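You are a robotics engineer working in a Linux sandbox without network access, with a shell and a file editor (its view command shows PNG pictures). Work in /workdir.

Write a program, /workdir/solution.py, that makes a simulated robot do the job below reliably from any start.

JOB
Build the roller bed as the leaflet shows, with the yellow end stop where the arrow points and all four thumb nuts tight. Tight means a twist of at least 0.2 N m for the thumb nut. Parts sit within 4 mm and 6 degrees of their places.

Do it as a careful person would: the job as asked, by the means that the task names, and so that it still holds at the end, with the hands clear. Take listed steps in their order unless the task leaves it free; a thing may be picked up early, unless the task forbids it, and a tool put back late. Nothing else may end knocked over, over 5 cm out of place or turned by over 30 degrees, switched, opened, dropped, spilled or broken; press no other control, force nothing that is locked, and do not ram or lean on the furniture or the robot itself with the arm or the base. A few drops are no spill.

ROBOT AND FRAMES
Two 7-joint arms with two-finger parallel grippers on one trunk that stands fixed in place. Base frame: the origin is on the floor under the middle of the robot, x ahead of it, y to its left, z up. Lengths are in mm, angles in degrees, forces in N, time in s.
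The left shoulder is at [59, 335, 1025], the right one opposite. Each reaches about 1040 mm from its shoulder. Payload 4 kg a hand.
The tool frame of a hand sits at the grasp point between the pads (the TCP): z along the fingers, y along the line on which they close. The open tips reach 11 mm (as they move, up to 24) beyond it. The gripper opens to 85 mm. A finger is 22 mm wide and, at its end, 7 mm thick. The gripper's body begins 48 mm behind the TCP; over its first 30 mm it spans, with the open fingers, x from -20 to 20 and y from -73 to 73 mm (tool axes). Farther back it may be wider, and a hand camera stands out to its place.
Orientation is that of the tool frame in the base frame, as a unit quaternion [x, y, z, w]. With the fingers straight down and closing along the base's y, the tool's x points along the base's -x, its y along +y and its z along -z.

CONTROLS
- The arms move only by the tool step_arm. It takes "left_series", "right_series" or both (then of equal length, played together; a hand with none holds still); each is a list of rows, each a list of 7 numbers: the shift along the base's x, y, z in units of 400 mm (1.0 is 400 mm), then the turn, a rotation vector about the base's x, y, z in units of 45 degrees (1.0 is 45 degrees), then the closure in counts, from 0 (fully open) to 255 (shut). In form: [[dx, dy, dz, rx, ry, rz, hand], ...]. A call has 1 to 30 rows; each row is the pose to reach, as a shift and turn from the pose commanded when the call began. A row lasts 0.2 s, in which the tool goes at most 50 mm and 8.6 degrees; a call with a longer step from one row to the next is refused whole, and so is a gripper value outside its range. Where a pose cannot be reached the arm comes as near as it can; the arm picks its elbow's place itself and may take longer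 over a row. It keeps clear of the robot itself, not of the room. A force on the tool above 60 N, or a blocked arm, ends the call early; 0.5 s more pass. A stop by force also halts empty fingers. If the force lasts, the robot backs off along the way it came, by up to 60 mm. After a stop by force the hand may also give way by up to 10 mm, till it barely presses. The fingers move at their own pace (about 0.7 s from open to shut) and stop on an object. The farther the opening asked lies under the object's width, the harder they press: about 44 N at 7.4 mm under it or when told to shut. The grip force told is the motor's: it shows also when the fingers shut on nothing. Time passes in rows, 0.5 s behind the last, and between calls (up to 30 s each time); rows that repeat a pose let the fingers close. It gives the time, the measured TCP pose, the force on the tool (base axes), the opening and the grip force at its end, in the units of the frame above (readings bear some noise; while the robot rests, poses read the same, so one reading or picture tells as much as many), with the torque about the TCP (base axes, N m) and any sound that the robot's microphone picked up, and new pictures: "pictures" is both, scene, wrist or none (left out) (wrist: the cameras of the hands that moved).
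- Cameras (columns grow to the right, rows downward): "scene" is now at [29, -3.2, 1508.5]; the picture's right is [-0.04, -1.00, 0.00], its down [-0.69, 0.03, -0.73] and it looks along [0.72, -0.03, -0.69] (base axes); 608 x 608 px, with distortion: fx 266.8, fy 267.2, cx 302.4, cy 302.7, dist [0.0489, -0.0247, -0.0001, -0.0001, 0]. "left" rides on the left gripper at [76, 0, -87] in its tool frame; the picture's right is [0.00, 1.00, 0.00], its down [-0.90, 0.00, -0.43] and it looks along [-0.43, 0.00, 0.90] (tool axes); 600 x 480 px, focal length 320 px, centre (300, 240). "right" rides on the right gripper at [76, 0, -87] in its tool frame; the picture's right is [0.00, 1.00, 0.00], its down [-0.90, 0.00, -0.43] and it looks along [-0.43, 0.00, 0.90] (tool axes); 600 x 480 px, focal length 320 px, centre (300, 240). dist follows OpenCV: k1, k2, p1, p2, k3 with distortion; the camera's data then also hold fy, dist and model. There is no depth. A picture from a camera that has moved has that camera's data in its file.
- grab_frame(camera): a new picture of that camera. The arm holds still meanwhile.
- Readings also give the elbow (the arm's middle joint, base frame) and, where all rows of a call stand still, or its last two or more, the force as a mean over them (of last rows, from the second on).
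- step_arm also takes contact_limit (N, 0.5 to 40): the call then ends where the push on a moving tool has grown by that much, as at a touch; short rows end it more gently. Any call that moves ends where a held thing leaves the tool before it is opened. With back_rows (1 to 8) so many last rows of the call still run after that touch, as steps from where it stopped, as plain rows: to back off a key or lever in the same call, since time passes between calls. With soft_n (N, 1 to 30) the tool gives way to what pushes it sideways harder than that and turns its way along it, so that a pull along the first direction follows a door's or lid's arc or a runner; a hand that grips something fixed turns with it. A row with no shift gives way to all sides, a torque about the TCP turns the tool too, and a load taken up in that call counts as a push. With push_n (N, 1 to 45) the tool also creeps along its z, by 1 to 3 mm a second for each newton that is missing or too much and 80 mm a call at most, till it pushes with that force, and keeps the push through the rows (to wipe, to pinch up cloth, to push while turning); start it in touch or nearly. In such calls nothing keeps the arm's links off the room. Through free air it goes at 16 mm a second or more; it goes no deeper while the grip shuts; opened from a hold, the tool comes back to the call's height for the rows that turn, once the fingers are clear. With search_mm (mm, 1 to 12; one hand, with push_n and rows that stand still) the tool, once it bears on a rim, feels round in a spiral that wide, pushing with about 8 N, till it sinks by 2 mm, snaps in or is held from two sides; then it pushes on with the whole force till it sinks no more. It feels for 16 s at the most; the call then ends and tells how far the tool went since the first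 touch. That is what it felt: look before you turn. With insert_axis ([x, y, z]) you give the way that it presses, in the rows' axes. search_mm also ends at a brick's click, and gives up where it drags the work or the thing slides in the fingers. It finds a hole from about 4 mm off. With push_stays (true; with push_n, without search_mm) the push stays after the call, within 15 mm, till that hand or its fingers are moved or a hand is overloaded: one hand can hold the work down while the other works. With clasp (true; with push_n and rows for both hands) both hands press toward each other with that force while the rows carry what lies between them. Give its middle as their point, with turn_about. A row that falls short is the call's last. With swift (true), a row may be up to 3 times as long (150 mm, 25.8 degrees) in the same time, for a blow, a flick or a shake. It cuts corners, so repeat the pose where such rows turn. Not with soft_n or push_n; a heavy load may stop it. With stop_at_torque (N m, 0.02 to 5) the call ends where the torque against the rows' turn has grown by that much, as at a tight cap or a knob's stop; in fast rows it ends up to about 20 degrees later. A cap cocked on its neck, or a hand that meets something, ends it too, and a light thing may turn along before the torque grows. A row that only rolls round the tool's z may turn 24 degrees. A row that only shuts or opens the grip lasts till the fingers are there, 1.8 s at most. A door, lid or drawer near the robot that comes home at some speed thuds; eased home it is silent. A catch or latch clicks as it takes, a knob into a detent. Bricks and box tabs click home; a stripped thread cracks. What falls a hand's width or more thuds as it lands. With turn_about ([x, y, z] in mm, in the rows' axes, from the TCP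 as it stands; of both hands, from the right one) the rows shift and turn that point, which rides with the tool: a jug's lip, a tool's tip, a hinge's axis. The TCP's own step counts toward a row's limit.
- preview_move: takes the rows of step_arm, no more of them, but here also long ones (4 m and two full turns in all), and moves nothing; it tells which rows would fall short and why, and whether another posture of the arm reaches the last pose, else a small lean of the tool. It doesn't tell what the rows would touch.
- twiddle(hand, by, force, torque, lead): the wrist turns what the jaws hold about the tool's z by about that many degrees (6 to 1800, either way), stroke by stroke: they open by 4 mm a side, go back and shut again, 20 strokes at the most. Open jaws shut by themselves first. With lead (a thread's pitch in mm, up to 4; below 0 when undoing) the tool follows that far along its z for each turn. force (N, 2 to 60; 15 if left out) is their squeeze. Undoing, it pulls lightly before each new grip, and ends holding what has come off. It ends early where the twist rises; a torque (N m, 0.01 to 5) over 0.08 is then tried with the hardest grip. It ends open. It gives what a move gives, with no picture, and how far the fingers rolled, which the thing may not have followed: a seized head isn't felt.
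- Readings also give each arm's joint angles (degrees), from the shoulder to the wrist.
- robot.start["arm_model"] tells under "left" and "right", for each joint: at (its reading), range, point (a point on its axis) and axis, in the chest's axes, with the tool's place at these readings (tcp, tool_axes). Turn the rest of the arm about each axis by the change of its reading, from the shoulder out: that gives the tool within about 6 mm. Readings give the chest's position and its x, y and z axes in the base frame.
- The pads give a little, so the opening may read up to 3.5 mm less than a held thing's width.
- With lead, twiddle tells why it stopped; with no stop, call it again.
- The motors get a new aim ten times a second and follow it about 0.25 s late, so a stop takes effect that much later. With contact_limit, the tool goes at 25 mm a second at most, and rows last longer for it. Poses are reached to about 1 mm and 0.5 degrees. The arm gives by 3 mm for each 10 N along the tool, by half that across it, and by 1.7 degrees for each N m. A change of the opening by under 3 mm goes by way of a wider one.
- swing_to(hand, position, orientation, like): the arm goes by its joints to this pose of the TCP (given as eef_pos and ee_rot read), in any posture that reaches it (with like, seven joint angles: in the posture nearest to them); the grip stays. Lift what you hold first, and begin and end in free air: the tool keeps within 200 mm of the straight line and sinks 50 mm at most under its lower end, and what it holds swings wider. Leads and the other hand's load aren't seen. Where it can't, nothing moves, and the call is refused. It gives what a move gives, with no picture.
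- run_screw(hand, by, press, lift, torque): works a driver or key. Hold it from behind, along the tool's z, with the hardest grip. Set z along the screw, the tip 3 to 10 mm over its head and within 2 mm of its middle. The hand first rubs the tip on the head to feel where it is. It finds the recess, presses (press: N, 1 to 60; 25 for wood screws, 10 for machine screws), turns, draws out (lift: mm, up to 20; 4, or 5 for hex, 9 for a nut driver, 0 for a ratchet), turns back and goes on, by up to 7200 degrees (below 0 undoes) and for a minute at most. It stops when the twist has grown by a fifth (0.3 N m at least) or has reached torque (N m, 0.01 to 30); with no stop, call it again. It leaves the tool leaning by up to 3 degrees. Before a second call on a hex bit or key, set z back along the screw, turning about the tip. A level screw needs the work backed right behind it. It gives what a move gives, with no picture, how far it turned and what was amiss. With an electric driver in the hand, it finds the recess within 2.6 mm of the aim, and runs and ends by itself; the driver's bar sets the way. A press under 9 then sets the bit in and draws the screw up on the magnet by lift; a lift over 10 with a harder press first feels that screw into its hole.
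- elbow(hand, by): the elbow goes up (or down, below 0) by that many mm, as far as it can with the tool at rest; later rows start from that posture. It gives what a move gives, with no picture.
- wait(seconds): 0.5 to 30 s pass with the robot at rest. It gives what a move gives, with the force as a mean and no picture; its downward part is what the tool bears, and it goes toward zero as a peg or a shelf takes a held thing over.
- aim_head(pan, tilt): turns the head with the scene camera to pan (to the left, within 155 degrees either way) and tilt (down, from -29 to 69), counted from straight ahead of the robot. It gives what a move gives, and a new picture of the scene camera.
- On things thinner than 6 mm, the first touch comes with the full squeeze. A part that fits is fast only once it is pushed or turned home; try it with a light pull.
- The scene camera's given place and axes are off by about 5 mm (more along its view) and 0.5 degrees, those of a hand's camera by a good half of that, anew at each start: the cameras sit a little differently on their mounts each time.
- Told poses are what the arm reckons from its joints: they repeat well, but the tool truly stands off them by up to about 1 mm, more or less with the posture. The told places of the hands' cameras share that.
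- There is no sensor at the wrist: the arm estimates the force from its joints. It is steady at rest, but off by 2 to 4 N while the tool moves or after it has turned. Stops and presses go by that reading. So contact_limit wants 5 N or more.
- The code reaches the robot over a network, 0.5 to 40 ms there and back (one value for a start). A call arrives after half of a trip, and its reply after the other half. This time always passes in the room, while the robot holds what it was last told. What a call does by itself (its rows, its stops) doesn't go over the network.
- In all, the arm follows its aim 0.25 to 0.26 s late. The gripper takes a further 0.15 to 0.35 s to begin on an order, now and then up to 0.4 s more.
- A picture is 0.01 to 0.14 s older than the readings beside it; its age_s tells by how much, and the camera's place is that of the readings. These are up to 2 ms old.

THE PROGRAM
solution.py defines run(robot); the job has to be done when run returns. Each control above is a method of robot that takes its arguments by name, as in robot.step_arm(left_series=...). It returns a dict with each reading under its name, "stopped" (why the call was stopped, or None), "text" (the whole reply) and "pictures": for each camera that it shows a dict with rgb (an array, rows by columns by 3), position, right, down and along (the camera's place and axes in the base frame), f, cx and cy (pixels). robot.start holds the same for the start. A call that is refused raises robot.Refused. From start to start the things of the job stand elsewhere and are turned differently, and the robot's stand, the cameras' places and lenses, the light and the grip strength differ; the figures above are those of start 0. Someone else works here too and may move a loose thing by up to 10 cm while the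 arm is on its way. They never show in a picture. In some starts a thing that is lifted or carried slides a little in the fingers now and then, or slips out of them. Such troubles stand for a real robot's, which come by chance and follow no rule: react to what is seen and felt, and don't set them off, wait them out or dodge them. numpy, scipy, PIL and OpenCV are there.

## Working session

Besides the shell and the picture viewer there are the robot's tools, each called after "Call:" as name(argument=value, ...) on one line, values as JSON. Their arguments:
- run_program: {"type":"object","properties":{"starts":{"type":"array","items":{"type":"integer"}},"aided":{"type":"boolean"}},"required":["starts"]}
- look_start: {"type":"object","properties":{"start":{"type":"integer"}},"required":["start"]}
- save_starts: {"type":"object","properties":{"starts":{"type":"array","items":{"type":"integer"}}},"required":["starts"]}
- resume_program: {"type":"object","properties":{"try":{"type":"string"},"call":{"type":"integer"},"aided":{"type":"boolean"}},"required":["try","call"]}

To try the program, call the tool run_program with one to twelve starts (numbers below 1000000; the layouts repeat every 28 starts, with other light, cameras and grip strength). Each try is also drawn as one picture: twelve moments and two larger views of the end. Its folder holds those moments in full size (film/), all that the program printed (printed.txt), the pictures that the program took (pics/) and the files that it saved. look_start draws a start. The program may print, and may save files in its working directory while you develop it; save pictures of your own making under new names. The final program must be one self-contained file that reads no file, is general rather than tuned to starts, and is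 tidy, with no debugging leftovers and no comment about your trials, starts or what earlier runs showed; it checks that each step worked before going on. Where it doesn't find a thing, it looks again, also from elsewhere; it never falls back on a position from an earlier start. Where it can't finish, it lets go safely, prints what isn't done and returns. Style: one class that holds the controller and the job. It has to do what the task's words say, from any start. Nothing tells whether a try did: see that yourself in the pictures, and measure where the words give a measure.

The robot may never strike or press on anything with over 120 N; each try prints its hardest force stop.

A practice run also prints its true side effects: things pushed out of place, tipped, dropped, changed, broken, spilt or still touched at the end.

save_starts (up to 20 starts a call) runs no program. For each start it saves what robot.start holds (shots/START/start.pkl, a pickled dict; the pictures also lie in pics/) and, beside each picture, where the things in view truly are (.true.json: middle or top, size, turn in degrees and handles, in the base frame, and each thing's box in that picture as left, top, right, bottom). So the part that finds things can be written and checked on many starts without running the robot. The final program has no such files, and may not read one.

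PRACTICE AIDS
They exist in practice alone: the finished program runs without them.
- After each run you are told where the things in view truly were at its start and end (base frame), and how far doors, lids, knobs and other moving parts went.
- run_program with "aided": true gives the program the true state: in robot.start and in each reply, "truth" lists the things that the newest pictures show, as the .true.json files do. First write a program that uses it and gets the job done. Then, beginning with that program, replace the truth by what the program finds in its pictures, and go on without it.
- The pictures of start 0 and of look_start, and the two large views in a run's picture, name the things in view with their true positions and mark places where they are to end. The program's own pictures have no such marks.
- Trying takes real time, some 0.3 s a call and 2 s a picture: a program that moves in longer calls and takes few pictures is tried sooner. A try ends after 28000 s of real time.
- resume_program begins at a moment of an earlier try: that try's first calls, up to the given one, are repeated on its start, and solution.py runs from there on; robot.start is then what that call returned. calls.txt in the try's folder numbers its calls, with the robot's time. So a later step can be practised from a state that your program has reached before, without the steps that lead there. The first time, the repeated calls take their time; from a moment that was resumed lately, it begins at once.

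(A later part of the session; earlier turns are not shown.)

```bash
cd /workdir && ls && cat mk.sh && wc -l src/*.py && cat src/a_models.py
```

```text
dv.py
lay.py
lg
lib0.py
meas.py
mk.sh
mont.py
pics
runs
shots
show.py
solution.py
src
start0
t1.py
t10.py
t11.py
t2.py
t3.py
t4.py
t5.py
t6.py
t7.py
t8.py
t9.py
vis.py
cd /workdir; cat src/a_models.py src/b_vision.py src/c_job.py src/dev.py src/script.py > solution.py; python3 -c "import ast;ast.parse(open('solution.py').read())"
  251 src/a_models.py
  260 src/b_vision.py
  410 src/c_job.py
   45 src/dev.py
   31 src/script.py
  997 total
"""Builds the roller bed: rails, rollers, keeper strips, end stop and thumb nuts, in the leaflet's order.

Parts are found and measured by fitting their edges to the pictures of the hand cameras.
Poses are 4 x 4 matrices, lengths in mm, angles in degrees. A part's frame lies in the middle
of its underside (a roller's on its axis), with x along its length and z up.
"""
from itertools import product
from types import SimpleNamespace

import cv2
import numpy as np
from numpy.linalg import inv, norm
from scipy.spatial.transform import Rotation

HANDS = {"left": 1, "right": -1}
SIGNS = (1, -1)
TABLE = 740.0                         # height of the work table
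PLATE, RAIL, STRIP = 12.0, 28.0, 4.0  # heights of the base plate, a rail, and the strip of a keeper or stop
STUD_X, STUD_Y = 145.0, 75.0
STUDS = np.array([(x, s * STUD_Y, top) for x, top in ((STUD_X, 57), (-STUD_X, 53)) for s in SIGNS])  # their tips
THREAD, PITCH = 17.0, 1.0             # length and pitch of a stud's thread
NUT_RUN = 6.0                         # how far a nut runs down from where it rests on the stud's tip
NOTCHES = (np.arange(6) - 2.5) * 48.0
ROLLER_RADIUS = 14.0
AXLE_HEIGHT = 34.0                    # of a roller that lies in its notches


# ---------------------------------------------------------------- poses

def pose(x=0.0, y=0.0, z=0.0, yaw=0.0, pitch=0.0, roll=0.0):
    matrix = np.eye(4)
    matrix[:3, :3] = Rotation.from_euler("ZYX", [yaw, pitch, roll], degrees=True).as_matrix()
    matrix[:3, 3] = x, y, z
    return matrix


def tool_pose(x, y, z, yaw=0.0, lean=0.0):
    """Fingers down, the camera on the side that yaw points to, the fingers leaning toward that side."""
    return pose(x, y, z, yaw, -lean, 180)


def figures(tool):
    """The arguments of pose() for a tool that points downward."""
    yaw, pitch, roll = Rotation.from_matrix(tool[:3, :3]).as_euler("ZYX", degrees=True)
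    return np.array([*tool[:3, 3], yaw, pitch, roll % 360])


def raised(matrix, height):
    return pose(z=height) @ matrix


def nudge(step):
    """The pose of a shift and a rotation vector."""
    matrix = pose(*step[:3])
    matrix[:3, :3] = Rotation.from_rotvec(step[3:], degrees=True).as_matrix()
    return matrix


def offset(start, end):
    """Shift and rotation vector from one pose to another, in the axes of the first."""
    change = inv(start) @ end
    return np.r_[change[:3, 3], Rotation.from_matrix(change[:3, :3]).as_rotvec(degrees=True)]


def carry(matrix, points):
    return points @ matrix[:3, :3].T + matrix[:3, 3]


def heading(matrix):
    return np.degrees(np.arctan2(matrix[1, 0], matrix[0, 0]))


# ---------------------------------------------------------------- shapes
# An edge sample is a row of point, direction and radius. With a radius it stands for the
# outline of a cylinder round that point. A solid is convex, given as 14 bounding planes.

def line(start, end, count, radius=0.0):
    start, along = np.array(start, float), np.subtract(end, start)
    share = 0.05 + 0.9 * (np.arange(count) + 0.5) / count
    return np.c_[start + share[:, None] * along, np.tile([*along / norm(along), radius], (count, 1))]


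def path(corners, z, spacing):
    return np.vstack([line([*a, z], [*b, z], max(2, round(norm(np.subtract(b, a)) / spacing)))
                      for a, b in zip(corners, corners[1:])])


def rectangle(half_x, half_y, z, long_count, short_count, x=0.0):
    return np.vstack([side for s in SIGNS for side in (
        line([x - half_x, s * half_y, z], [x + half_x, s * half_y, z], long_count),
        line([x + s * half_x, -half_y, z], [x + s * half_x, half_y, z], short_count))])


def ring(centre, radius, count, axis=2):
    turn = np.arange(count) * 2 * np.pi / count
    u, v = np.delete(np.eye(3), axis, 0)
    cos, sin = np.cos(turn)[:, None], np.sin(turn)[:, None]
    return np.c_[centre + radius * (cos * u + sin * v), cos * v - sin * u, np.zeros(count)]


def rod(start, end, radius, count):
    return np.vstack([line(start, end, count, s * radius) for s in SIGNS])


def block(corner, opposite):
    low, high = np.minimum(corner, opposite), np.maximum(corner, opposite)
    return np.resize(np.r_[np.c_[np.eye(3), -high], np.c_[-np.eye(3), low]], (14, 4))


def drum(start, end, radius):
    along = np.subtract(end, start) / norm(np.subtract(end, start))
    sides = ring(np.zeros(3), 1.0, 12, np.argmax(abs(along)))[:, :3]
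    return np.r_[np.c_[sides, -sides @ start - 0.96 * radius], [[*along, -along @ end], [*-along, along @ start]]]


def shape(edges, solids, colour=None, paint=()):
    """A part's model; at the paint points it shows the colour."""
    return SimpleNamespace(edges=np.vstack(edges), solids=np.array(solids), colour=colour,
                           paint=np.reshape(paint, (-1, 3)).astype(float))


def base_shape():
    arrow = [(-20, -6), (40, -6), (40, -18), (75, 0), (40, 18), (40, 6), (-20, 6), (-20, -6)]
    print_height = PLATE + 0.65
    edges = [rectangle(164.8, 89.7, PLATE - 0.15, 40, 24), path(arrow, print_height, 5),
             rectangle(10, 30, print_height, 4, 10, x=135)]
    edges += [rod([x, y, PLATE], [x, y, top - 1], 3, 7) for x, y, top in STUDS]
    studs = [drum([x, y, PLATE], [x, y, top - 1], 3) for x, y, top in STUDS]
    return shape(edges, [block([-164.8, -89.7, 0], [164.8, 89.7, PLATE - 0.15])] + studs)


def rail_shape():
    """The notches are open toward +y."""
    edges = [rectangle(157, 10, 0, 24, 4), line([-157, -10, RAIL], [157, -10, RAIL], 36)]
    solids = [block([-157, -10, 0], [157, 10, RAIL - 9]), block([-157, -10, 0], [157, -4, RAIL])]
    for start, end in zip([-164, *NOTCHES], [*NOTCHES, 164]):
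        edges += [line([start + 7, 10, RAIL], [end - 7, 10, RAIL], 5)]
        solids += [block([start + 7, -4, 0], [end - 7, 10, RAIL])]
    for s in SIGNS:
        edges += [ring([s * STUD_X, 0, RAIL], 3.5, 10), line([s * 157, -10, RAIL], [s * 157, 10, RAIL], 6)]
        edges += [line([x + s * half, -4, z], [x + s * half, 8, z], 2)
                  for x in NOTCHES for half, z in ((7, RAIL), (4.5, RAIL - 2.5))]
    edges += [line([x - 4.5, -4, RAIL], [x + 4.5, -4, RAIL], 5) for x in NOTCHES]
    return shape(edges, solids)


def strip_shape(length, width, hole, fin, height, colour=None):
    """A flat strip with a hole at each end and a fin along its middle; sizes are from the middle."""
    edges = [rectangle(length, width, STRIP, round(length / 4), 6), rectangle(fin, 2, height, round(fin / 5), 2)]
    edges += [ring([s * hole, 0, STRIP], 3.5, 12) for s in SIGNS]
    solids = [block([-length, -width, 0], [length, width, STRIP]), block([-fin, -2, STRIP], [fin, 2, height])]
    return shape(edges, solids, colour, [(x, s * 6, STRIP) for x in np.linspace(-hole, hole, 7) for s in SIGNS])


def roller_shape():
    edges = [rod([-58, 0, 0], [58, 0, 0], ROLLER_RADIUS, 14)]
    for s in SIGNS:
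        edges += [ring([s * 59.9, 0, 0], 12.85, 20, 0), ring([s * 63.8, 0, 0], 12.4, 20, 0),
                  ring([s * 77, 0, 0], 2.85, 6, 0), rod([s * 66, 0, 0], [s * 77, 0, 0], 2.85, 4)]
    solids = [drum([-x, 0, 0], [x, 0, 0], radius) for x, radius in ((59, ROLLER_RADIUS), (63.8, 12.4), (77, 2.85))]
    return shape(edges, solids, "blue", [(s * 62, y, np.sqrt(156 - y * y)) for s in SIGNS for y in (-8, 0, 8)])


def nut_shape():
    edges = [ring([0, 0, 18], 13.2, 24), ring([0, 0, 7], 13.2, 24), ring([0, 0, 18], 3.1, 10),
             rod([0, 0, 8], [0, 0, 17], 13.2, 3)]
    solids = [drum([0, 0, 7], [0, 0, 18], 13.2), drum([0, 0, 0], [0, 0, 7], 7)]
    return shape(edges, solids, "red", ring([0, 0, 18], 9, 8)[:, :3])


def fingertip(opening):
    """How far the fingers reach beyond the TCP."""
    return 24.2 - 13.0 * ((opening - 8.0) / 77.0) ** 2


def gripper_solids(opening):
    gap, tip = opening / 2, fingertip(opening)
    solids = [block([-13, -45, -80], [13, 45, -48]), block([-38, -45, -160], [38, 45, -72])]
    for s in SIGNS:
        solids += [block([-11, s * gap, tip - 20], [11, s * (gap + 7.5), tip]),
                   block([-11, s * gap, tip - 40], [11, s * (gap + 14), tip - 18]),
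                   block([-20, s * min(gap, 22), -60], [20, s * (gap + 30), tip - 38]),
                   block([-20, s * 20, -110], [20, s * (55 + gap / 2.3), -40])]
    return np.array(solids)


def outline(edges, eye):
    """The points of edge samples, those of cylinders as the eye sees them."""
    points, along, radius = edges[:, :3], edges[:, 3:6], edges[:, 6:]
    toward = np.cross(along, np.cross(eye - points, along))
    distance = norm(toward, axis=1, keepdims=True) + 1e-6
    sine = np.minimum(abs(radius) / distance, 1)
    return points + (abs(radius) * sine * toward + radius * np.sqrt(1 - sine ** 2) * np.cross(along, toward)) / distance


def hidden(points, eye, solids):
    """Which points a solid hides from the eye."""
    depth = solids[..., :3] @ points.T + solids[..., 3:] + 0.2
    change = solids[..., :3] @ (eye - points).T + 1e-9
    crossing = -depth / change
    enter = np.where(change < 0, crossing, 0).max(1)
    leave = np.where(change > 0, crossing, 1).min(1)
    return (np.maximum(enter, 0) < np.minimum(leave, 1)).any(0)


def distances(points, solids):
    """About how far each point lies outside the nearest solid."""
    return (solids[..., :3] @ points.T + solids[..., 3:]).max(1).min(0)


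# ---------------------------------------------------------------- the kit
# slots: where parts of the kind belong on the base; turns: yaws that leave a part looking the same;
# rest: height of its frame where it is laid out; width: between the fingers; floors: how low the
# fingertips may go on it; shifts, leans: grasps along its length, the best first; hover: how far over
# its slot it is lined up.

def kind(model, slots=(), turns=(0,), rest=0.0, width=0.0, floors=(0,), shifts=(0,), leans=(0,), hover=0.0):
    return SimpleNamespace(**locals())


KINDS = {
    "base": kind(base_shape(), [np.eye(4)]),
    "rail": kind(rail_shape(), [pose(0, -STUD_Y, PLATE), pose(0, STUD_Y, PLATE, 180)],
                 width=20, floors=(7, 15), shifts=(0, -48, 48), leans=(15, 20, 25, 10, 5, 0, 30), hover=50),
    "roller": kind(roller_shape(), [pose(x, 0, AXLE_HEIGHT, 90) for x in NOTCHES], (0, 180), rest=18.8,
                   width=28, floors=(-7,), shifts=(0, 15, -15), leans=(0, 10, 20, 30), hover=22),
    "keeper": kind(strip_shape(157, 10, STUD_X, 118, 22), [pose(0, s * STUD_Y, PLATE + RAIL) for s in SIGNS], (0, 180),
                   width=4, floors=(6,), shifts=(25, 40, 10, -20), leans=(20, 25, 15, 30, 10, 0), hover=22),
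    "stop": kind(strip_shape(85, 9, STUD_Y, 45, 32, "yellow"), [pose(STUD_X, 0, PLATE + RAIL + STRIP, 90)], (0, 180),
                 width=4, floors=(12,), shifts=(0, 20, -20), leans=(0, 10, 20, 30), hover=18),
    "nut": kind(nut_shape(), [pose(x, y, top - 3) for x, y, top in STUDS], range(0, 360, 30),
                width=26, floors=(8,), leans=(0, 10, 20, 25, 30, 35), hover=9),
}
NOWHERE = np.array([block([0, 0, 0], [1, 1, 1])])
CAMERA = pose(76, 0, -86.5, yaw=90, roll=-25.5)  # a hand camera in its tool's frame
SHOULDER = np.array([60.0, 330.0, 1025.0])       # the left one
UPPER_ARM, FOREARM, WRIST = 420.8, 314.4, 309.5  # lengths; the last is from the wrist to the TCP
EASY_REACH, FULL_REACH = 695.0, 728.0            # from the shoulder to the wrist

LOOK = 130.0                                     # a part is looked at from so far over its grasp
LANE = 650.0                                     # parts are carried at least so far ahead, clear of the table's edge
STROKE = 168                                     # the turn that a nut gets with one grip
WRIST_FRICTION = 0.14                            # N m that a torque reading may be too high
TIGHT, FIRM = 0.2, 0.35                          # N m: the least twist of a nut, and the one aimed at

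# How far each figure of a pose (shift, turn) may be off when it is fitted to a picture.
LYING = np.array([30, 30, 0.4, 0.05, 0.05, 15])
LOOSE = np.array([30, 30, 6, 1, 3, 15])
HELD = np.array([8, 1.5, 3, 0.3, 4, 1])
MOUNT = np.array([2.5, 2.5, 4, 0.4, 0.4, 0.4])
TOLD = np.array([0.4, 0.4, 0.4, 0.06, 0.06, 0.06])
```

```bash
cd /workdir && cat src/b_vision.py
```

```text
class RollerBedBuilder:
    def __init__(self, robot):
        self.robot = robot
        self.reading = robot.start
        self.aim = {hand: self.measured(hand) for hand in HANDS}
        self.opening = dict.fromkeys(HANDS, 85.0)
        self.held = dict.fromkeys(HANDS)
        self.mounts = {hand: SimpleNamespace(pose=np.eye(4)) for hand in HANDS}
        self.parts = []      # the base, with all that is built onto it, and the loose parts
        self.base = None
        self.vacated = []    # poses from which parts were taken
        self.open_slots = {name: list(KINDS[name].slots) for name in KINDS if name != "base"}

    # ------------------------------------------------------------ measuring in pictures

    def view_of(self, hand, picture):
        camera = pose(*picture["position"])
        camera[:3, :3] = Rotation.from_matrix(np.c_[picture["right"], picture["down"], picture["along"]]).as_matrix()
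        image = cv2.GaussianBlur((np.asarray(picture["rgb"], np.float32) / 255) ** 0.7, (0, 0), 0.7)
        red, green, blue = np.log(image + 0.02).transpose(2, 0, 1)
        tints = {"red": np.minimum(red + blue - 2 * green - 0.15, red - blue) / 0.2,
                 "yellow": (2 * green - red - blue - 0.05) / 0.15, "blue": (blue - red - 0.25) / 0.15}
        return SimpleNamespace(
            pose=camera, mount=self.mounts[hand], tool=camera @ inv(CAMERA),
            opening=self.reading[hand + "_width"], held=self.held[hand],
            image=image, tints={name: cv2.dilate(np.clip(tint, 0, 1), None) for name, tint in tints.items()},
            grain=np.median(norm(np.diff(image, axis=1), axis=2)), focal=picture["f"],
            centre=np.array([picture["cx"], picture["cy"]]) - 0.5)

    def look(self, hand):
        view = self.view_of(hand, self.robot.grab_frame(camera=hand)["pictures"][hand])
        if self.held[hand]:
            self.held[hand].pose = view.tool @ self.held[hand].grip
        return view

    @staticmethod
    def pixels(view, points):
        seen = carry(inv(view.pose @ view.mount.pose), points)
        return (seen[..., :2] / np.maximum(seen[..., 2:], 1) * view.focal + view.centre).astype(np.float32)

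    def others(self, part):
        return [other for other in self.parts if other is not part]

    def in_sight(self, view, part, points):
        """Which of these points of a part are in the picture, with nothing in front of them."""
        points = carry(part.pose, points)
        inside = (abs(self.pixels(view, points) - view.centre) < view.centre - 5).all(1)
        margin = np.array([0, 0, 0, 1.5])
        solids = [part.model.solids @ inv(part.pose), (gripper_solids(view.opening) - margin) @ inv(view.tool)]
        solids += [(other.model.solids - margin * (other is view.held)) @ inv(other.pose) for other in self.others(part)]
        inside[inside] = ~hidden(points[inside], (view.pose @ view.mount.pose)[:3, 3], np.vstack(solids))
        return inside

    def visible_edges(self, view, part):
        eye = (inv(part.pose) @ view.pose @ view.mount.pose)[:3, 3]
        return part.model.edges[self.in_sight(view, part, outline(part.model.edges, eye))]

    def match(self, view, part, edges, reach):
        """Looks across each edge sample for the edge in the picture, within reach pixels.

        Gives how far off it lies, how clear it is (0 to 1), and how a step of the part and a step
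        of the camera would move the sample."""
        placed = inv(view.pose @ view.mount.pose) @ part.pose
        points = outline(edges, inv(placed)[:3, 3])
        seen = carry(placed, points)
        plane = np.cross(seen, edges[:, 3:6] @ placed[:3, :3].T)
        plane /= norm(plane[:, :2], axis=1, keepdims=True) + 1e-9
        across = plane[:, None, None, :2]
        steps = np.arange(-reach - 1, reach + 1.01, 0.5)
        grid = (self.pixels(view, carry(part.pose, points))[:, None, None] + steps[:, None, None] * across
                + np.array([[-1], [0], [1]]) * across[..., ::-1] * [1, -1])
        profile = cv2.remap(view.image, grid.reshape(len(edges), -1, 2).astype(np.float32), None, cv2.INTER_LINEAR,
                            borderMode=cv2.BORDER_REPLICATE).reshape(len(edges), -1, 3, 3).mean(2)
        slope = norm(profile[:, 2:] - profile[:, :-2], axis=2)
        before, middle, after, steps = slope[:, :-2], slope[:, 1:-1], slope[:, 2:], steps[2:-2]
        peaks = middle * (middle >= before) * (middle > after)
        best = np.arange(len(edges)), (np.sqrt(peaks) * np.exp(-(steps / reach) ** 2)).argmax(1)
        bend = np.minimum(before[best] - 2 * middle[best] + after[best], -1e-6)
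        miss = steps[best[1]] + np.clip(0.25 * (before[best] - after[best]) / bend, -0.5, 0.5)
        pull = plane * view.focal / seen[:, 2:]
        part_pull = pull @ placed[:3, :3]
        return SimpleNamespace(miss=miss, clear=np.clip((peaks[best] - 0.003 - view.grain) / 0.025, 0, 1),
                               by_part=np.c_[part_pull, np.radians(np.cross(points, part_pull))],
                               by_camera=-np.c_[pull, np.radians(np.cross(seen, pull))])

    def fit(self, views, loose, reaches=(6, 4, 3, 2, 2)):
        """Adjusts the poses of parts, camera mounts or views till the parts' edges meet those in the pictures.

        loose pairs each of these things with how far its pose may be off."""
        column = {id(thing): slice(6 * i, 6 * i + 6) for i, (thing, _) in enumerate(loose)}
        first = [thing.pose for thing, _ in loose]
        stiffness = np.concatenate([slack for _, slack in loose]) ** -2.0
        sightings = [(view, part, self.visible_edges(view, part))
                     for view in views for part, _ in loose if hasattr(part, "model")]
        for reach in reaches:
            normal = np.diag(stiffness)
            drive = stiffness * np.concatenate([offset(thing.pose, was) for (thing, _), was in zip(loose, first)])
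            for view, part, edges in sightings:
                if len(edges) < 5:
                    continue
                found = self.match(view, part, edges, reach)
                weight = found.clear / (1 + (found.miss / (0.25 * reach)) ** 2) * 5 / reach ** 2
                effect = np.zeros((len(edges), len(drive)))
                effect[:, column[id(part)]] = found.by_part
                for thing in (view, view.mount):
                    if id(thing) in column:
                        effect[:, column[id(thing)]] = found.by_camera
                normal += effect.T @ (effect * weight[:, None])
                drive += effect.T @ (weight * found.miss)
            step = np.linalg.solve(normal, drive)
            for thing, _ in loose:
                thing.pose = thing.pose @ nudge(step[column[id(thing)]])

    def agreement(self, view, part):
        """How well the picture bears out a part's pose, 0 to 1: by its lengthwise edges, its other edges and its colour."""
        edges = self.visible_edges(view, part)
        if len(edges) < 10:
            return 0.0
        found = self.match(view, part, edges, 2)
        met = (abs(found.miss) < 1.2) * np.minimum(2 * found.clear, 1)
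        lengthwise = abs(edges[:, 3]) > 0.8
        score = np.sqrt(np.prod([met[group].sum() / (group.sum() + 1) for group in (lengthwise, ~lengthwise)]))
        if part.model.colour:
            spots = self.pixels(view, carry(part.pose, part.model.paint))
            tint = cv2.remap(view.tints[part.model.colour], spots[None], None, cv2.INTER_LINEAR)
            score *= min(1.0, 0.4 + 2 * tint.mean())
        return score

    # ------------------------------------------------------------ finding parts

    def likely_poses(self, view, name, model, resting, middle, span, count):
        """Where, within span of a middle, the outline of a part that rests so best matches the picture."""
        cell, bins = 2.0, 12
        above = carry(inv(resting), np.array([0, 0, 1e5]))
        points, along = outline(model.edges, above), model.edges[:, 3:6] @ resting[:3, :3].T
        keep = ~hidden(points, above, model.solids) & (abs(along[:, 2]) < 0.5)
        lengthwise = abs(model.edges[keep, 3]) > 0.8
        weights = 0.5 / np.where(lengthwise, lengthwise.sum(), (~lengthwise).sum())
        bearings = np.degrees(np.arctan2(along[keep, 1], along[keep, 0]))
        points = carry(resting, points[keep])
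        size = norm(points[:, :2], axis=1).max()
        rim, inner = int(size / cell) + 2, int(span / cell)
        axis = np.arange(-inner - rim, inner + rim + 1) * cell

        def from_above(image, height):
            grid = np.stack(np.broadcast_arrays(middle[0] + axis[:, None], middle[1] + axis, height), -1)
            return cv2.remap(image, self.pixels(view, grid), None, cv2.INTER_LINEAR, borderMode=cv2.BORDER_REPLICATE)

        def edge_maps(height):
            flat = from_above(view.image, height)
            by_x, by_y = cv2.Sobel(flat, -1, 0, 1, scale=0.125), cv2.Sobel(flat, -1, 1, 0, scale=0.125)
            slopes = [norm(by_y * np.cos(a) - by_x * np.sin(a), axis=2)
                      for a in np.linspace(0, np.pi, bins, endpoint=False, dtype=np.float32)]
            return [cv2.dilate(np.clip((slopes[i] - 2 * slopes[i - bins // 2] - 0.004) / 0.03, 0, 1), None)
                    for i in range(bins)]

        def gather(maps, places, yaw, shares):
            total = np.zeros((2 * inner + 1,) * 2, np.float32)
            cells = np.rint(carry(pose(yaw=yaw), places)[:, :2] / cell).astype(int) + rim
            for image, (i, j), share in zip(maps, cells, shares):
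                total += float(share) * image[i:i + len(total), j:j + len(total)]
            return total

        levels = np.round(points[:, 2] / 4)
        answers = {level: edge_maps(points[levels == level, 2].mean()) for level in set(levels)}
        paint = carry(resting, model.paint)
        tint = cv2.dilate(from_above(view.tints[model.colour], paint[:, 2].mean()), None) if model.colour else None
        best, best_yaw = np.zeros((2, 2 * inner + 1, 2 * inner + 1), np.float32)
        for yaw in np.arange(0, 180 if 180 in KINDS[name].turns else 360, np.degrees(2.5 * cell / size)):
            ways = np.rint((bearings + yaw) / 180 * bins).astype(int) % bins
            score = gather([answers[level][way] for level, way in zip(levels, ways)], points, yaw, weights)
            if model.colour:
                score *= 0.5 + gather([tint] * len(paint), paint, yaw, [0.5 / len(paint)] * len(paint))
            best_yaw[score > best] = yaw
            np.maximum(best, score, out=best)
        best = cv2.GaussianBlur(best, (0, 0), 0.6)
        for _ in range(count):
            i, j = np.unravel_index(best.argmax(), best.shape)
            yield pose(middle[0] + axis[rim + i], middle[1] + axis[rim + j], 0, best_yaw[i, j]) @ resting
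            best[max(i - 4, 0):i + 5, max(j - 4, 0):j + 5] = 0

    def mind_notches(self, view, part):
        """Turns the pose of a rail round if the picture shows the notches on its other side."""
        if part.name != "rail":
            return
        spots = np.array([[x + dx, s * 7.0, RAIL] for s in SIGNS for x in NOTCHES for dx in (-13, 0, 13)])
        colours = cv2.remap(view.image, self.pixels(view, carry(part.pose, spots))[None], None, cv2.INTER_LINEAR)
        before, notch, after = colours.reshape(2, 6, 3, 3).transpose(2, 0, 1, 3)
        shown = self.in_sight(view, part, spots).reshape(2, 6, 3).all((0, 2))
        open_side, closed_side = norm(before + after - 2 * notch, axis=2) @ shown
        self.note("notches", round(open_side, 2), round(closed_side, 2), shown.sum())
        if closed_side > open_side:
            part.pose = part.pose @ pose(yaw=180)

    def overlaps(self, part):
        """Whether a part would take up room that a known one has."""
        points = carry(part.pose, part.model.edges[:, :3])
        solids = np.vstack([other.model.solids @ inv(other.pose) for other in self.others(part)] + [NOWHERE])
        return np.mean(distances(points, solids) < 4) > 0.3

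    def search(self, views, name, middles, span):
        """Adds missing parts of a kind that the pictures show within span of the middles."""
        model, found = KINDS[name].model, []
        for view, middle in zip(views, middles):
            for guess in self.likely_poses(view, name, model, pose(z=TABLE + KINDS[name].rest), middle, span, 6):
                for yaw in (0,) if 180 in KINDS[name].turns else (0, 180):
                    part = SimpleNamespace(name=name, model=model, pose=guess @ pose(yaw=yaw))
                    self.fit([view], [(part, LYING * [1, 1, 8, 1, 1, 1])], (4, 3, 3, 2, 2))
                    self.mind_notches(view, part)
                    found.append((self.agreement(view, part), part))
                    part.pose[2, 3] = guess[2, 3]
        for score, part in sorted(found, key=lambda entry: -entry[0]):
            if score > 0.55 and not self.overlaps(part):
                self.note("search", name, round(score, 2), part.pose[:3, 3].round(1), round(heading(part.pose), 1), self.missing(name))
                if self.missing(name):
                    self.parts.append(part)

    def loose(self, name):
        return [part for part in self.parts if part.name == name]

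    def missing(self, name):
        return (1 if name == "base" else len(self.open_slots[name])) - len(self.loose(name))

    def survey(self):
        """Finds the parts from the hands' lookouts, and gives the pictures."""
        views = [self.look(hand) for hand in HANDS]
        for name in ("base", "nut", "stop", "keeper", "rail", "roller"):
            if self.missing(name):
                self.search(views, name, [view.pose[:2, 3] + [170, 0] for view in views], 270)
        return views

    def calibrate(self, views):
        """Finds how the cameras sit on the hands, from the parts seen from above and from two sides."""
        self.base = self.loose("base")[0]
        parts = [(part, LYING * [1, 1, 0.2, 0.2, 0.2, 1]) for part in self.parts]
        mounts = [(mount, MOUNT) for mount in self.mounts.values()]
        self.fit(views, parts + mounts, (6, 6, 4, 3, 2))
        for yaw in (-70, 70):
            views += self.side_views(yaw)
            self.fit(views, parts + mounts + [(view, TOLD) for view in views], (8, 6, 4, 3, 2, 2))
            self.note("mounts", *[offset(np.eye(4), m.pose).round(2) for m in self.mounts.values()])

    def side_views(self, yaw):
        self.move({hand: tool_pose(650, self.base.pose[1, 3] + side * 155, TABLE + 150, yaw)
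                   for hand, side in HANDS.items()})
        return [self.look(hand) for hand in HANDS]

    def measure(self, view, part, slack, reaches=(5, 4, 3, 2, 2)):
        """Fits one part to a picture; if the picture doesn't bear it out, the part keeps its pose."""
        was = part.pose
        if part is self.base:
            part.pose = pose(*was[:2, 3], TABLE, heading(was))
        self.fit([view], [(part, slack)], reaches)
        score = self.agreement(view, part)
        self.note("measure", part.name, round(score, 2), offset(was, part.pose).round(2), view=view, part=part)
        if score < 0.5:
            part.pose = was
        return score >= 0.5
```

```bash
cd /workdir && cat src/c_job.py
```

```text
    # ------------------------------------------------------------ moving

    def measured(self, hand):
        tool = pose(*self.reading[hand + "_eef_pos"])
        tool[:3, :3] = Rotation.from_quat(self.reading[hand + "_ee_rot"]).as_matrix()
        return tool

    def row(self, hand, goal):
        start = self.aim[hand]
        turn = Rotation.from_matrix(goal[:3, :3] @ start[:3, :3].T).as_rotvec(degrees=True)
        closure = np.clip(255 * (1 - self.opening[hand] / 85.3), 0, 255)
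        return np.r_[(goal - start)[:3, 3] / 400, turn / 45, closure].tolist()

    def follow(self, tracks, **stops):
        """Takes hands through lists of poses. Tells whether nothing stopped them."""
        for first in range(0, max(map(len, tracks.values())), 30):
            stretch = {hand: track[first:first + 30] for hand, track in tracks.items()}
            series = {hand + "_series": [self.row(hand, step) for step in stretch[hand]] for hand in tracks}
            self.reading = self.robot.step_arm(**series, **stops)
            for hand in tracks:
                self.aim[hand] = stretch[hand][-1]
            self.note("move", hands=list(tracks))
            if self.reading["stopped"]:
                self.aim.update({hand: self.measured(hand) for hand in tracks})
            self.check_hold()
            if self.reading["stopped"]:
                return False
        return True

    def check_hold(self):
        for hand, part in self.held.items():
            if part and self.reading[hand + "_width"] < KINDS[part.name].width * 0.6:
                self.held[hand], self.parts = None, self.others(part)
                raise RuntimeError(f"the {part.name} slipped out of the fingers")

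    def move(self, goals, pace=45.0, **stops):
        """Takes hands straight to their goals, pace mm a row at most."""
        starts = {hand: figures(self.aim[hand]) for hand in goals}
        ways = {hand: figures(goals[hand]) - starts[hand] for hand in goals}
        count = int(max(max(norm(way[:3]) / pace, norm(way[3:]) / 7.5) for way in ways.values())) + 1
        shares = np.minimum(np.arange(1, count + 2) / count, 1)
        return self.follow({hand: [pose(*starts[hand] + share * ways[hand]) for share in shares] for hand in goals},
                           **stops)

    def wiggle(self, hand, goal, radius):
        """Lowers the hand in small circles, so that holes find their studs."""
        drop = self.aim[hand][2, 3] - goal[2, 3]
        count = max(int(drop / 0.45), 12)
        turns = np.arange(1, count) * np.pi / 3
        track = [pose(radius * np.cos(turn), radius * np.sin(turn), drop * (1 - step / count)) @ goal
                 for step, turn in enumerate(turns, 1)]
        self.follow({hand: track + [goal] * 2})

    def glide(self, hand, goal):
        """A move through free air, where the arm should end as aimed."""
        for _ in range(2):
            if not self.move({hand: goal}, 35.0 if self.held[hand] else 45.0):
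                raise RuntimeError(f"the {hand} hand was stopped: {self.reading['stopped']}")
            error = offset(goal, self.measured(hand))
            if norm(error[:3]) < 1.8 and norm(error[3:]) < 0.8:
                return
            self.aim[hand] = self.measured(hand)

    def safe_height(self, hand):
        """The lowest TCP height at which the hand and what it holds pass over everything."""
        part = self.held[hand]
        top = max(carry(other.pose, other.model.edges[:, :3])[:, 2].max() for other in self.others(part))
        if not part:
            return top + 50
        return top + 18 + self.aim[hand][2, 3] - carry(self.aim[hand] @ part.grip, part.model.edges[:, :3])[:, 2].min()

    def travel(self, hand, goal):
        """Up, across and down; a held part is turned first and then carried along the middle of the table."""
        level, start = self.safe_height(hand), self.aim[hand]
        across = raised(goal, max(level - goal[2, 3], 0))
        route = [raised(start, max(level - start[2, 3], 0))]
        if self.held[hand] and abs(start[1, 3] - goal[1, 3]) > 60:
            lane = pose(max(LANE - goal[0, 3], 0)) @ across
            route += [pose(y=start[1, 3] - goal[1, 3]) @ lane, lane]
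        for step in route + [across, goal]:
            if norm(offset(self.aim[hand], step)) > 0.5:
                self.glide(hand, step)

    def set_opening(self, hands, opening):
        self.opening.update(dict.fromkeys(hands, opening))
        self.reading = self.robot.step_arm(**{hand + "_series": [self.row(hand, self.aim[hand])] for hand in hands})
        self.note("grip", hands=hands)

    @staticmethod
    def lookout(hand):
        """From here a hand's camera sees its half of the table."""
        return tool_pose(530, 270 * HANDS[hand] - 20, TABLE + 370, lean=27)

    def unfold(self, hand):
        """Swings an arm to its lookout, with the elbow up and the wrist mid-range."""
        goal = self.lookout(hand)
        self.reading = self.robot.swing_to(hand=hand, position=goal[:3, 3].tolist(), like=[5, 10, 0, 90, 0, 55, 0],
                                           orientation=Rotation.from_matrix(goal[:3, :3]).as_quat().tolist())
        self.aim[hand] = self.measured(hand) if self.reading["stopped"] else goal

    def make_way(self, hand):
        """Parks the other arm to the side."""
        other, = HANDS.keys() - {hand}
        parked = tool_pose(520, 430 * HANDS[other], TABLE + 260, lean=10)
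        if norm(offset(self.aim[other], parked)) > 10:
            self.travel(other, parked)

    # ------------------------------------------------------------ choosing hand and grasp

    @staticmethod
    def stretch(hand, tool):
        """From the shoulder to the wrist."""
        return tool[:3, 3] - WRIST * tool[:3, 2] - SHOULDER * [1, HANDS[hand], 1]

    def strain(self, hand, tool):
        """How awkward a pose is for an arm; from 1000 on it is out of the question."""
        stretch = self.stretch(hand, tool)
        length, outward = norm(stretch), heading(tool) * HANDS[hand]
        if length > FULL_REACH or abs(outward) > 125 or tool[1, 3] * HANDS[hand] < -180:
            return 1000.0
        slope = np.arcsin(stretch[2] / length) - np.arccos((length ** 2 + FOREARM ** 2 - UPPER_ARM ** 2) / (2 * length * FOREARM))
        forearm = np.r_[np.cos(slope) * stretch[:2] / norm(stretch[:2]), np.sin(slope)]
        wrist_bend = np.degrees(np.arccos(forearm @ tool[:3, 2]))
        return (max(length - EASY_REACH, 0) + 2 * max(25 - wrist_bend, 0) + max(outward - 45, 0)
                + 0.01 * length + 0.05 * abs(outward))

    @staticmethod
    def grasps(name):
        """Tool poses in the frame of a part, each with how much less it is liked than the best."""
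        spec, bite = KINDS[name], 8.0
        for yaw, (i, shift), (j, lean), (k, floor) in product(
                {*spec.turns, 180}, enumerate(spec.shifts), enumerate(spec.leans), enumerate(spec.floors)):
            height = floor + bite * np.cos(np.radians(lean)) + 11 * np.sin(np.radians(lean))
            grasp = pose(yaw=yaw) @ tool_pose(shift, 0, height, lean=lean) @ pose(z=bite - fingertip(spec.width))
            yield grasp, 8 * i + 3 * j + 8 * k

    def plan(self, parts, places):
        """The easiest way to bring one of these parts, all of a kind, to one of these places."""
        name = parts[0].name
        fingers = gripper_solids(KINDS[name].width + 16)
        around = []
        for part in parts:
            points = np.vstack([carry(other.pose, other.model.edges[:, :3]) for other in self.others(part)])
            around.append(np.vstack([points[norm(points - part.pose[:3, 3], axis=1) < 130], [0, 0, 0]]))
        goals = [(index, place @ pose(yaw=yaw)) for index, place in enumerate(places) for yaw in KINDS[name].turns]
        best = SimpleNamespace(cost=1000.0, hand=None)
        for hand, (grasp, dislike) in product(HANDS, self.grasps(name)):
            puts = [self.strain(hand, raised(goal @ grasp, 50)) for _, goal in goals]
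            for part, points in zip(parts, around):
                tool = part.pose @ grasp
                cost = dislike + min(puts) + self.strain(hand, raised(tool, 0.7 * LOOK))
                if cost < best.cost:
                    cost += 25 * max(4 - distances(carry(inv(tool), points), fingers).min(), 0)
                if cost < best.cost:
                    index, goal = goals[np.argmin(puts)]
                    best = SimpleNamespace(cost=cost, hand=hand, part=part, grasp=grasp, index=index, goal=goal)
        if not best.hand:
            raise RuntimeError(f"no hand can bring a {name} to its place")
        self.note("plan", name, best.hand, round(best.cost), figures(best.part.pose @ best.grasp).round(), figures(best.goal @ best.grasp).round())
        return best

    # ------------------------------------------------------------ taking and placing

    def take_hold(self, hand, part, grasp, width):
        """Looks at a part from above, and closes the fingers on it."""
        self.make_way(hand)
        self.opening[hand] = 60.0
        self.travel(hand, raised(part.pose @ grasp, LOOK))
        view, expected = self.look(hand), part.pose
        if not self.measure(view, part, LYING):
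            raise RuntimeError(f"the {part.name} isn't where it was")
        self.mind_notches(view, part)
        if abs(offset(expected, part.pose)[5]) > 90:
            raise RuntimeError(f"the {part.name} lies the other way round")
        self.opening[hand] = width + 16.0
        self.glide(hand, raised(part.pose @ grasp, 35))
        if not self.measure(self.look(hand), part, LYING):
            raise RuntimeError(f"the {part.name} isn't where it was")
        if not self.move({hand: part.pose @ grasp}, 5.0, contact_limit=14):
            raise RuntimeError(f"the fingers met something on their way to the {part.name}")
        self.set_opening([hand], 0.0)
        if not -3.5 < self.reading[hand + "_width"] - width < 2:
            raise RuntimeError(f"the fingers didn't close on the {part.name}")

    def pick(self, hand, part, grasp):
        self.take_hold(hand, part, grasp, KINDS[part.name].width)
        self.held[hand], part.grip = part, inv(grasp)
        self.vacated.append(part.pose)

    def measure_held(self, view, hand):
        part = self.held[hand]
        if not self.measure(view, part, HELD, (12, 8, 5, 3, 2, 2)):
            raise RuntimeError(f"the {part.name} isn't in the fingers as it was taken")
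        part.grip = inv(view.tool) @ part.pose

    def misfit(self, part, slot):
        """How far the two ends of a part are from where a slot has them, in the slot's axes."""
        ends = np.outer(SIGNS, [part.model.edges[:, 0].max(), 0, 0])
        return carry(inv(self.base.pose @ slot) @ part.pose, ends) - ends

    def inspect(self, hand, slot):
        """Measures the held part and the base in one picture, and gives the misfit."""
        view = self.look(hand)
        self.measure_held(view, hand)
        if not self.measure(view, self.base, LYING):
            raise RuntimeError("the base isn't where it was")
        self.note("misfit", self.misfit(self.held[hand], slot).round(2).ravel(), self.reading[hand + "_contact_force"])
        return self.misfit(self.held[hand], slot)

    def over(self, hand, slot, height):
        """The tool pose that has the held part so high over a slot."""
        return raised(self.base.pose @ slot, height) @ inv(self.held[hand].grip)

    def line_up(self, hand, slot):
        """Brings the held part right over its slot."""
        hover = KINDS[self.held[hand].name].hover
        for _ in range(3):
            self.glide(hand, self.over(hand, slot, hover))
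            if abs(self.inspect(hand, slot) - [0, 0, hover]).max() < 3:
                return
        raise RuntimeError(f"the {self.held[hand].name} doesn't keep still in the fingers")

    def thread_on(self, hand, slot, radius):
        """Lowers a rail, keeper or stop onto its two studs. Tells whether both holes took them."""
        studs = carry(inv(slot), STUDS)
        tips = studs[abs(studs[:, 1]) < 1, 2]
        self.move({hand: self.over(hand, slot, tips.max() + 2)}, 3.0)
        self.wiggle(hand, self.over(hand, slot, tips.min() - 5), radius)
        if self.inspect(hand, slot)[:, 2].max() > tips.min() - 2:
            return False
        if tips.min() > THREAD:
            self.move({hand: self.over(hand, slot, tips.max() - THREAD + 2.5)}, 3.0)
            self.wiggle(hand, self.over(hand, slot, tips.min() - THREAD - 5), 1.5)
            return self.inspect(hand, slot)[:, 2].max() < tips.min() - THREAD - 2
        return True

    def lower(self, hand, slot, radius):
        """Lowers the held part into its slot. Tells whether it got there."""
        name = self.held[hand].name
        if name == "nut":
            self.move({hand: self.over(hand, slot, 5)})
            self.follow({hand: [self.aim[hand]] * 3}, push_n=10, search_mm=4, insert_axis=[0, 0, -1])
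            self.aim[hand] = self.measured(hand)
            return self.inspect(hand, slot)[:, 2].mean() < 1.7
        if name != "roller" and not self.thread_on(hand, slot, radius):
            return False
        self.move({hand: self.over(hand, slot, 0.3)}, 4.0, contact_limit=14)
        return self.inspect(hand, slot)[:, 2].max() < 4.5

    def release(self, hand):
        part, self.held[hand] = self.held[hand], None
        self.set_opening([hand], KINDS[part.name].width + 8.0)
        self.glide(hand, raised(self.aim[hand], 40))

    def seat(self, hand, slot):
        part = self.held[hand]
        hover = KINDS[part.name].hover
        self.travel(hand, self.over(hand, slot, hover))
        for radius in (1.2, 1.8, 2.4, 1.5):
            self.line_up(hand, slot)
            if self.lower(hand, slot, radius):
                return self.release(hand)
            self.move({hand: raised(self.aim[hand], hover - self.misfit(part, slot)[:, 2].min())}, 6.0)
        raise RuntimeError(f"the {part.name} doesn't go into its place")

    def check_seated(self, hand, part, slot):
        """Looks at a part that has been let go; once it is seen in its slot, it counts as a piece of the base."""
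        self.opening[hand] = 60.0
        self.glide(hand, raised(self.aim[hand], 50))
        view = self.look(hand)
        self.measure(view, self.base, LYING)
        part.pose = self.base.pose @ slot
        if not self.measure(view, part, np.array([3, 3, 3, 0.3, 1, 1])) or abs(self.misfit(part, slot)).max() > 3.5:
            raise RuntimeError(f"the {part.name} doesn't sit in its place")
        self.note("seated", self.misfit(part, slot).round(2).ravel())
        if part.name == "nut":
            self.tighten(part, raised(slot, -NUT_RUN))
        self.add_to_base(part)

    def add_to_base(self, part):
        place, edges = inv(self.base.pose) @ part.pose, part.model.edges
        edges = np.c_[carry(place, edges[:, :3]), edges[:, 3:6] @ place[:3, :3].T, edges[:, 6]]
        self.base.model = shape([self.base.model.edges] + [edges] * (part.name != "roller"),
                                [*self.base.model.solids, *part.model.solids @ inv(place)])
        self.parts = self.others(part)

    # ------------------------------------------------------------ tightening

    @staticmethod
    def on_nut(nut, yaw):
        return tool_pose(*nut.pose[:2, 3], nut.pose[2, 3] + 8 + fingertip(KINDS["nut"].width), yaw)

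    def stroke(self, hand, nut):
        """Turns a nut by one stroke with a light grip, and goes back with open fingers."""
        yaws = np.linspace(STROKE / 2, -STROKE / 2, 8)
        self.opening[hand] = KINDS["nut"].width - 2.5
        self.follow({hand: [raised(self.on_nut(nut, yaw), (yaw - yaws[0]) / 360 * PITCH) for yaw in yaws]})
        nut.pose = raised(nut.pose, -STROKE / 360 * PITCH)
        self.opening[hand] = KINDS["nut"].width + 7.0
        self.follow({hand: [self.on_nut(nut, yaw) for yaw in yaws[::-1]]})

    def twist(self, hand, nut):
        """Turns a nut on in small steps with the hardest grip, and gives the greatest twist that it bore."""
        self.set_opening([hand], 0.0)
        twists = [0.0]
        for yaw in np.arange(STROKE / 2 - 6, -STROKE / 4, -6):
            self.follow({hand: [self.on_nut(nut, yaw)] * 2})
            twists.append(self.reading[hand + "_wrist_torque"][2] - WRIST_FRICTION)
            if twists[-1] >= FIRM:
                break
        self.note("twists", np.round(twists, 2), self.reading[hand + "_grasp_force"])
        self.set_opening([hand], KINDS["nut"].width + 7.0)
        return max(twists)

    def tighten(self, nut, seat):
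        """Runs a nut that rests on its stud down to its seat, and on till it is tight."""
        hand = min(HANDS, key=lambda hand: norm(self.stretch(hand, self.on_nut(nut, 0))))
        self.make_way(hand)
        self.opening[hand], twist = KINDS["nut"].width + 9.0, 0.0
        for _ in range(4):
            self.travel(hand, raised(self.on_nut(nut, STROKE / 2), 35))
            view = self.look(hand)
            if not (self.measure(view, self.base, LYING) and self.measure(view, nut, np.array([3, 3, 4, 0.1, 0.1, 0.1]))):
                raise RuntimeError("a nut isn't on its stud any more")
            gap = self.misfit(nut, seat)[:, 2].mean()
            self.note("gap", round(gap, 2), round(twist, 2))
            if twist >= TIGHT + 0.02 and gap < 2:
                return
            if not self.move({hand: self.on_nut(nut, STROKE / 2)}, 5.0, contact_limit=14):
                raise RuntimeError("the fingers met something on their way to a nut")
            for _ in range(round(gap / PITCH * 360 / STROKE) + 1):
                self.stroke(hand, nut)
            twist = self.twist(hand, nut)
        raise RuntimeError("a nut doesn't get tight")

    def install(self, name):
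        """Brings one part of a kind to an open slot."""
        slots = self.open_slots[name]
        job = self.plan(self.loose(name), [self.base.pose @ slot for slot in slots])
        slot = inv(self.base.pose) @ job.goal
        self.pick(job.hand, job.part, job.grasp)
        self.seat(job.hand, slot)
        self.check_seated(job.hand, job.part, slot)
        del slots[job.index]
        return slot

    def set_aside(self, part, keep_free):
        """Puts a part down where another one has lain, clear of these solids and of all other parts."""
        solids = np.vstack([keep_free] + [other.model.solids @ inv(other.pose) for other in self.others(part)])
        places = [pose(*place[:2, 3], TABLE, heading(place)) @ pose(x, y)
                  for place, x, y in product(self.vacated, (0, 50, -50), (0, 12, -12))]
        room = [distances(carry(place, part.model.edges[:, :3]), solids).min() for place in places]
        job = self.plan([part], [place for place, gap in zip(places, room) if gap >= min(max(room), 25)])
        self.pick(job.hand, part, job.grasp)
        self.travel(job.hand, raised(job.goal, 20) @ inv(part.grip))
        self.measure_held(self.look(job.hand), job.hand)
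        self.move({job.hand: raised(job.goal, -0.5) @ inv(part.grip)}, 4.0, contact_limit=10)
        part.pose = job.goal
        self.release(job.hand)

    # ------------------------------------------------------------ bringing the far studs within reach

    def stud_reach(self, base_pose):
        """How far an arm must stretch to work upright over the worst stud."""
        studs = carry(base_pose, STUDS + [0, 0, 45])
        return max(min(norm(self.stretch(hand, tool_pose(*stud))) for hand in HANDS) for stud in studs)

    def plan_slide(self):
        """The shortest slide of the base that brings all studs within reach, and the parts that are in its way."""
        now, options = self.base.pose, []
        skew = heading(now) % 180 - 90
        for aside, share in product((0, 12, -12, 25, -25), (0.5, 1)):
            goal = pose(0, aside) @ now @ pose(yaw=-share * skew)
            while self.stud_reach(goal) > EASY_REACH + 5:
                goal = pose(-3) @ goal
            swept = np.vstack([KINDS["base"].model.solids @ inv(now @ nudge(done * offset(now, goal)))
                               for done in (0.25, 0.5, 0.75, 1)])
            gaps = [(distances(carry(part.pose, part.model.edges[:, :3]), swept).min(), part)
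                    for part in self.others(self.base)]
            cost = norm((goal - now)[:2, 3]) + sum(150 if gap < 6 else 2 * max(20 - gap, 0) for gap, _ in gaps)
            options.append((cost, goal, swept, [part for gap, part in gaps if gap < 6]))
        return min(options, key=lambda option: option[0])[1:]

    def slide_base(self, rail_slot):
        """Draws the base toward the robot by a rail that sits on it."""
        goal, swept, in_the_way = self.plan_slide()
        self.note("slide", self.base.pose[:3, 3].round(), goal[:3, 3].round(), round(heading(goal)), [p.name for p in in_the_way])
        for part in in_the_way:
            self.set_aside(part, swept)
        options = [(dislike + sum(self.strain(hand, raised(place @ rail_slot @ grasp, 50)) for place in (self.base.pose, goal)),
                    hand, rail_slot @ grasp) for hand, (grasp, dislike) in product(HANDS, self.grasps("rail"))]
        _, hand, grasp = min(options, key=lambda option: option[0])
        self.take_hold(hand, self.base, grasp, KINDS["rail"].width)
        self.move({hand: pose(-3) @ goal @ grasp}, 5.0)
        slid = self.measured(hand) @ inv(grasp)
        self.base.pose = pose(*slid[:2, 3], TABLE, heading(slid))
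        self.move({hand: self.base.pose @ grasp}, 5.0)
        self.set_opening([hand], KINDS["rail"].width + 16)
        self.glide(hand, raised(self.aim[hand], 90))
        if not self.measure(self.look(hand), self.base, LYING, (10, 8, 6, 4, 3, 2)):
            raise RuntimeError("the base isn't where it was slid")

    # ------------------------------------------------------------ the job

    def prepare(self):
        for hand in HANDS:
            self.unfold(hand)
        self.reading = self.robot.wait(seconds=0.5)
        self.calibrate(self.survey())
```

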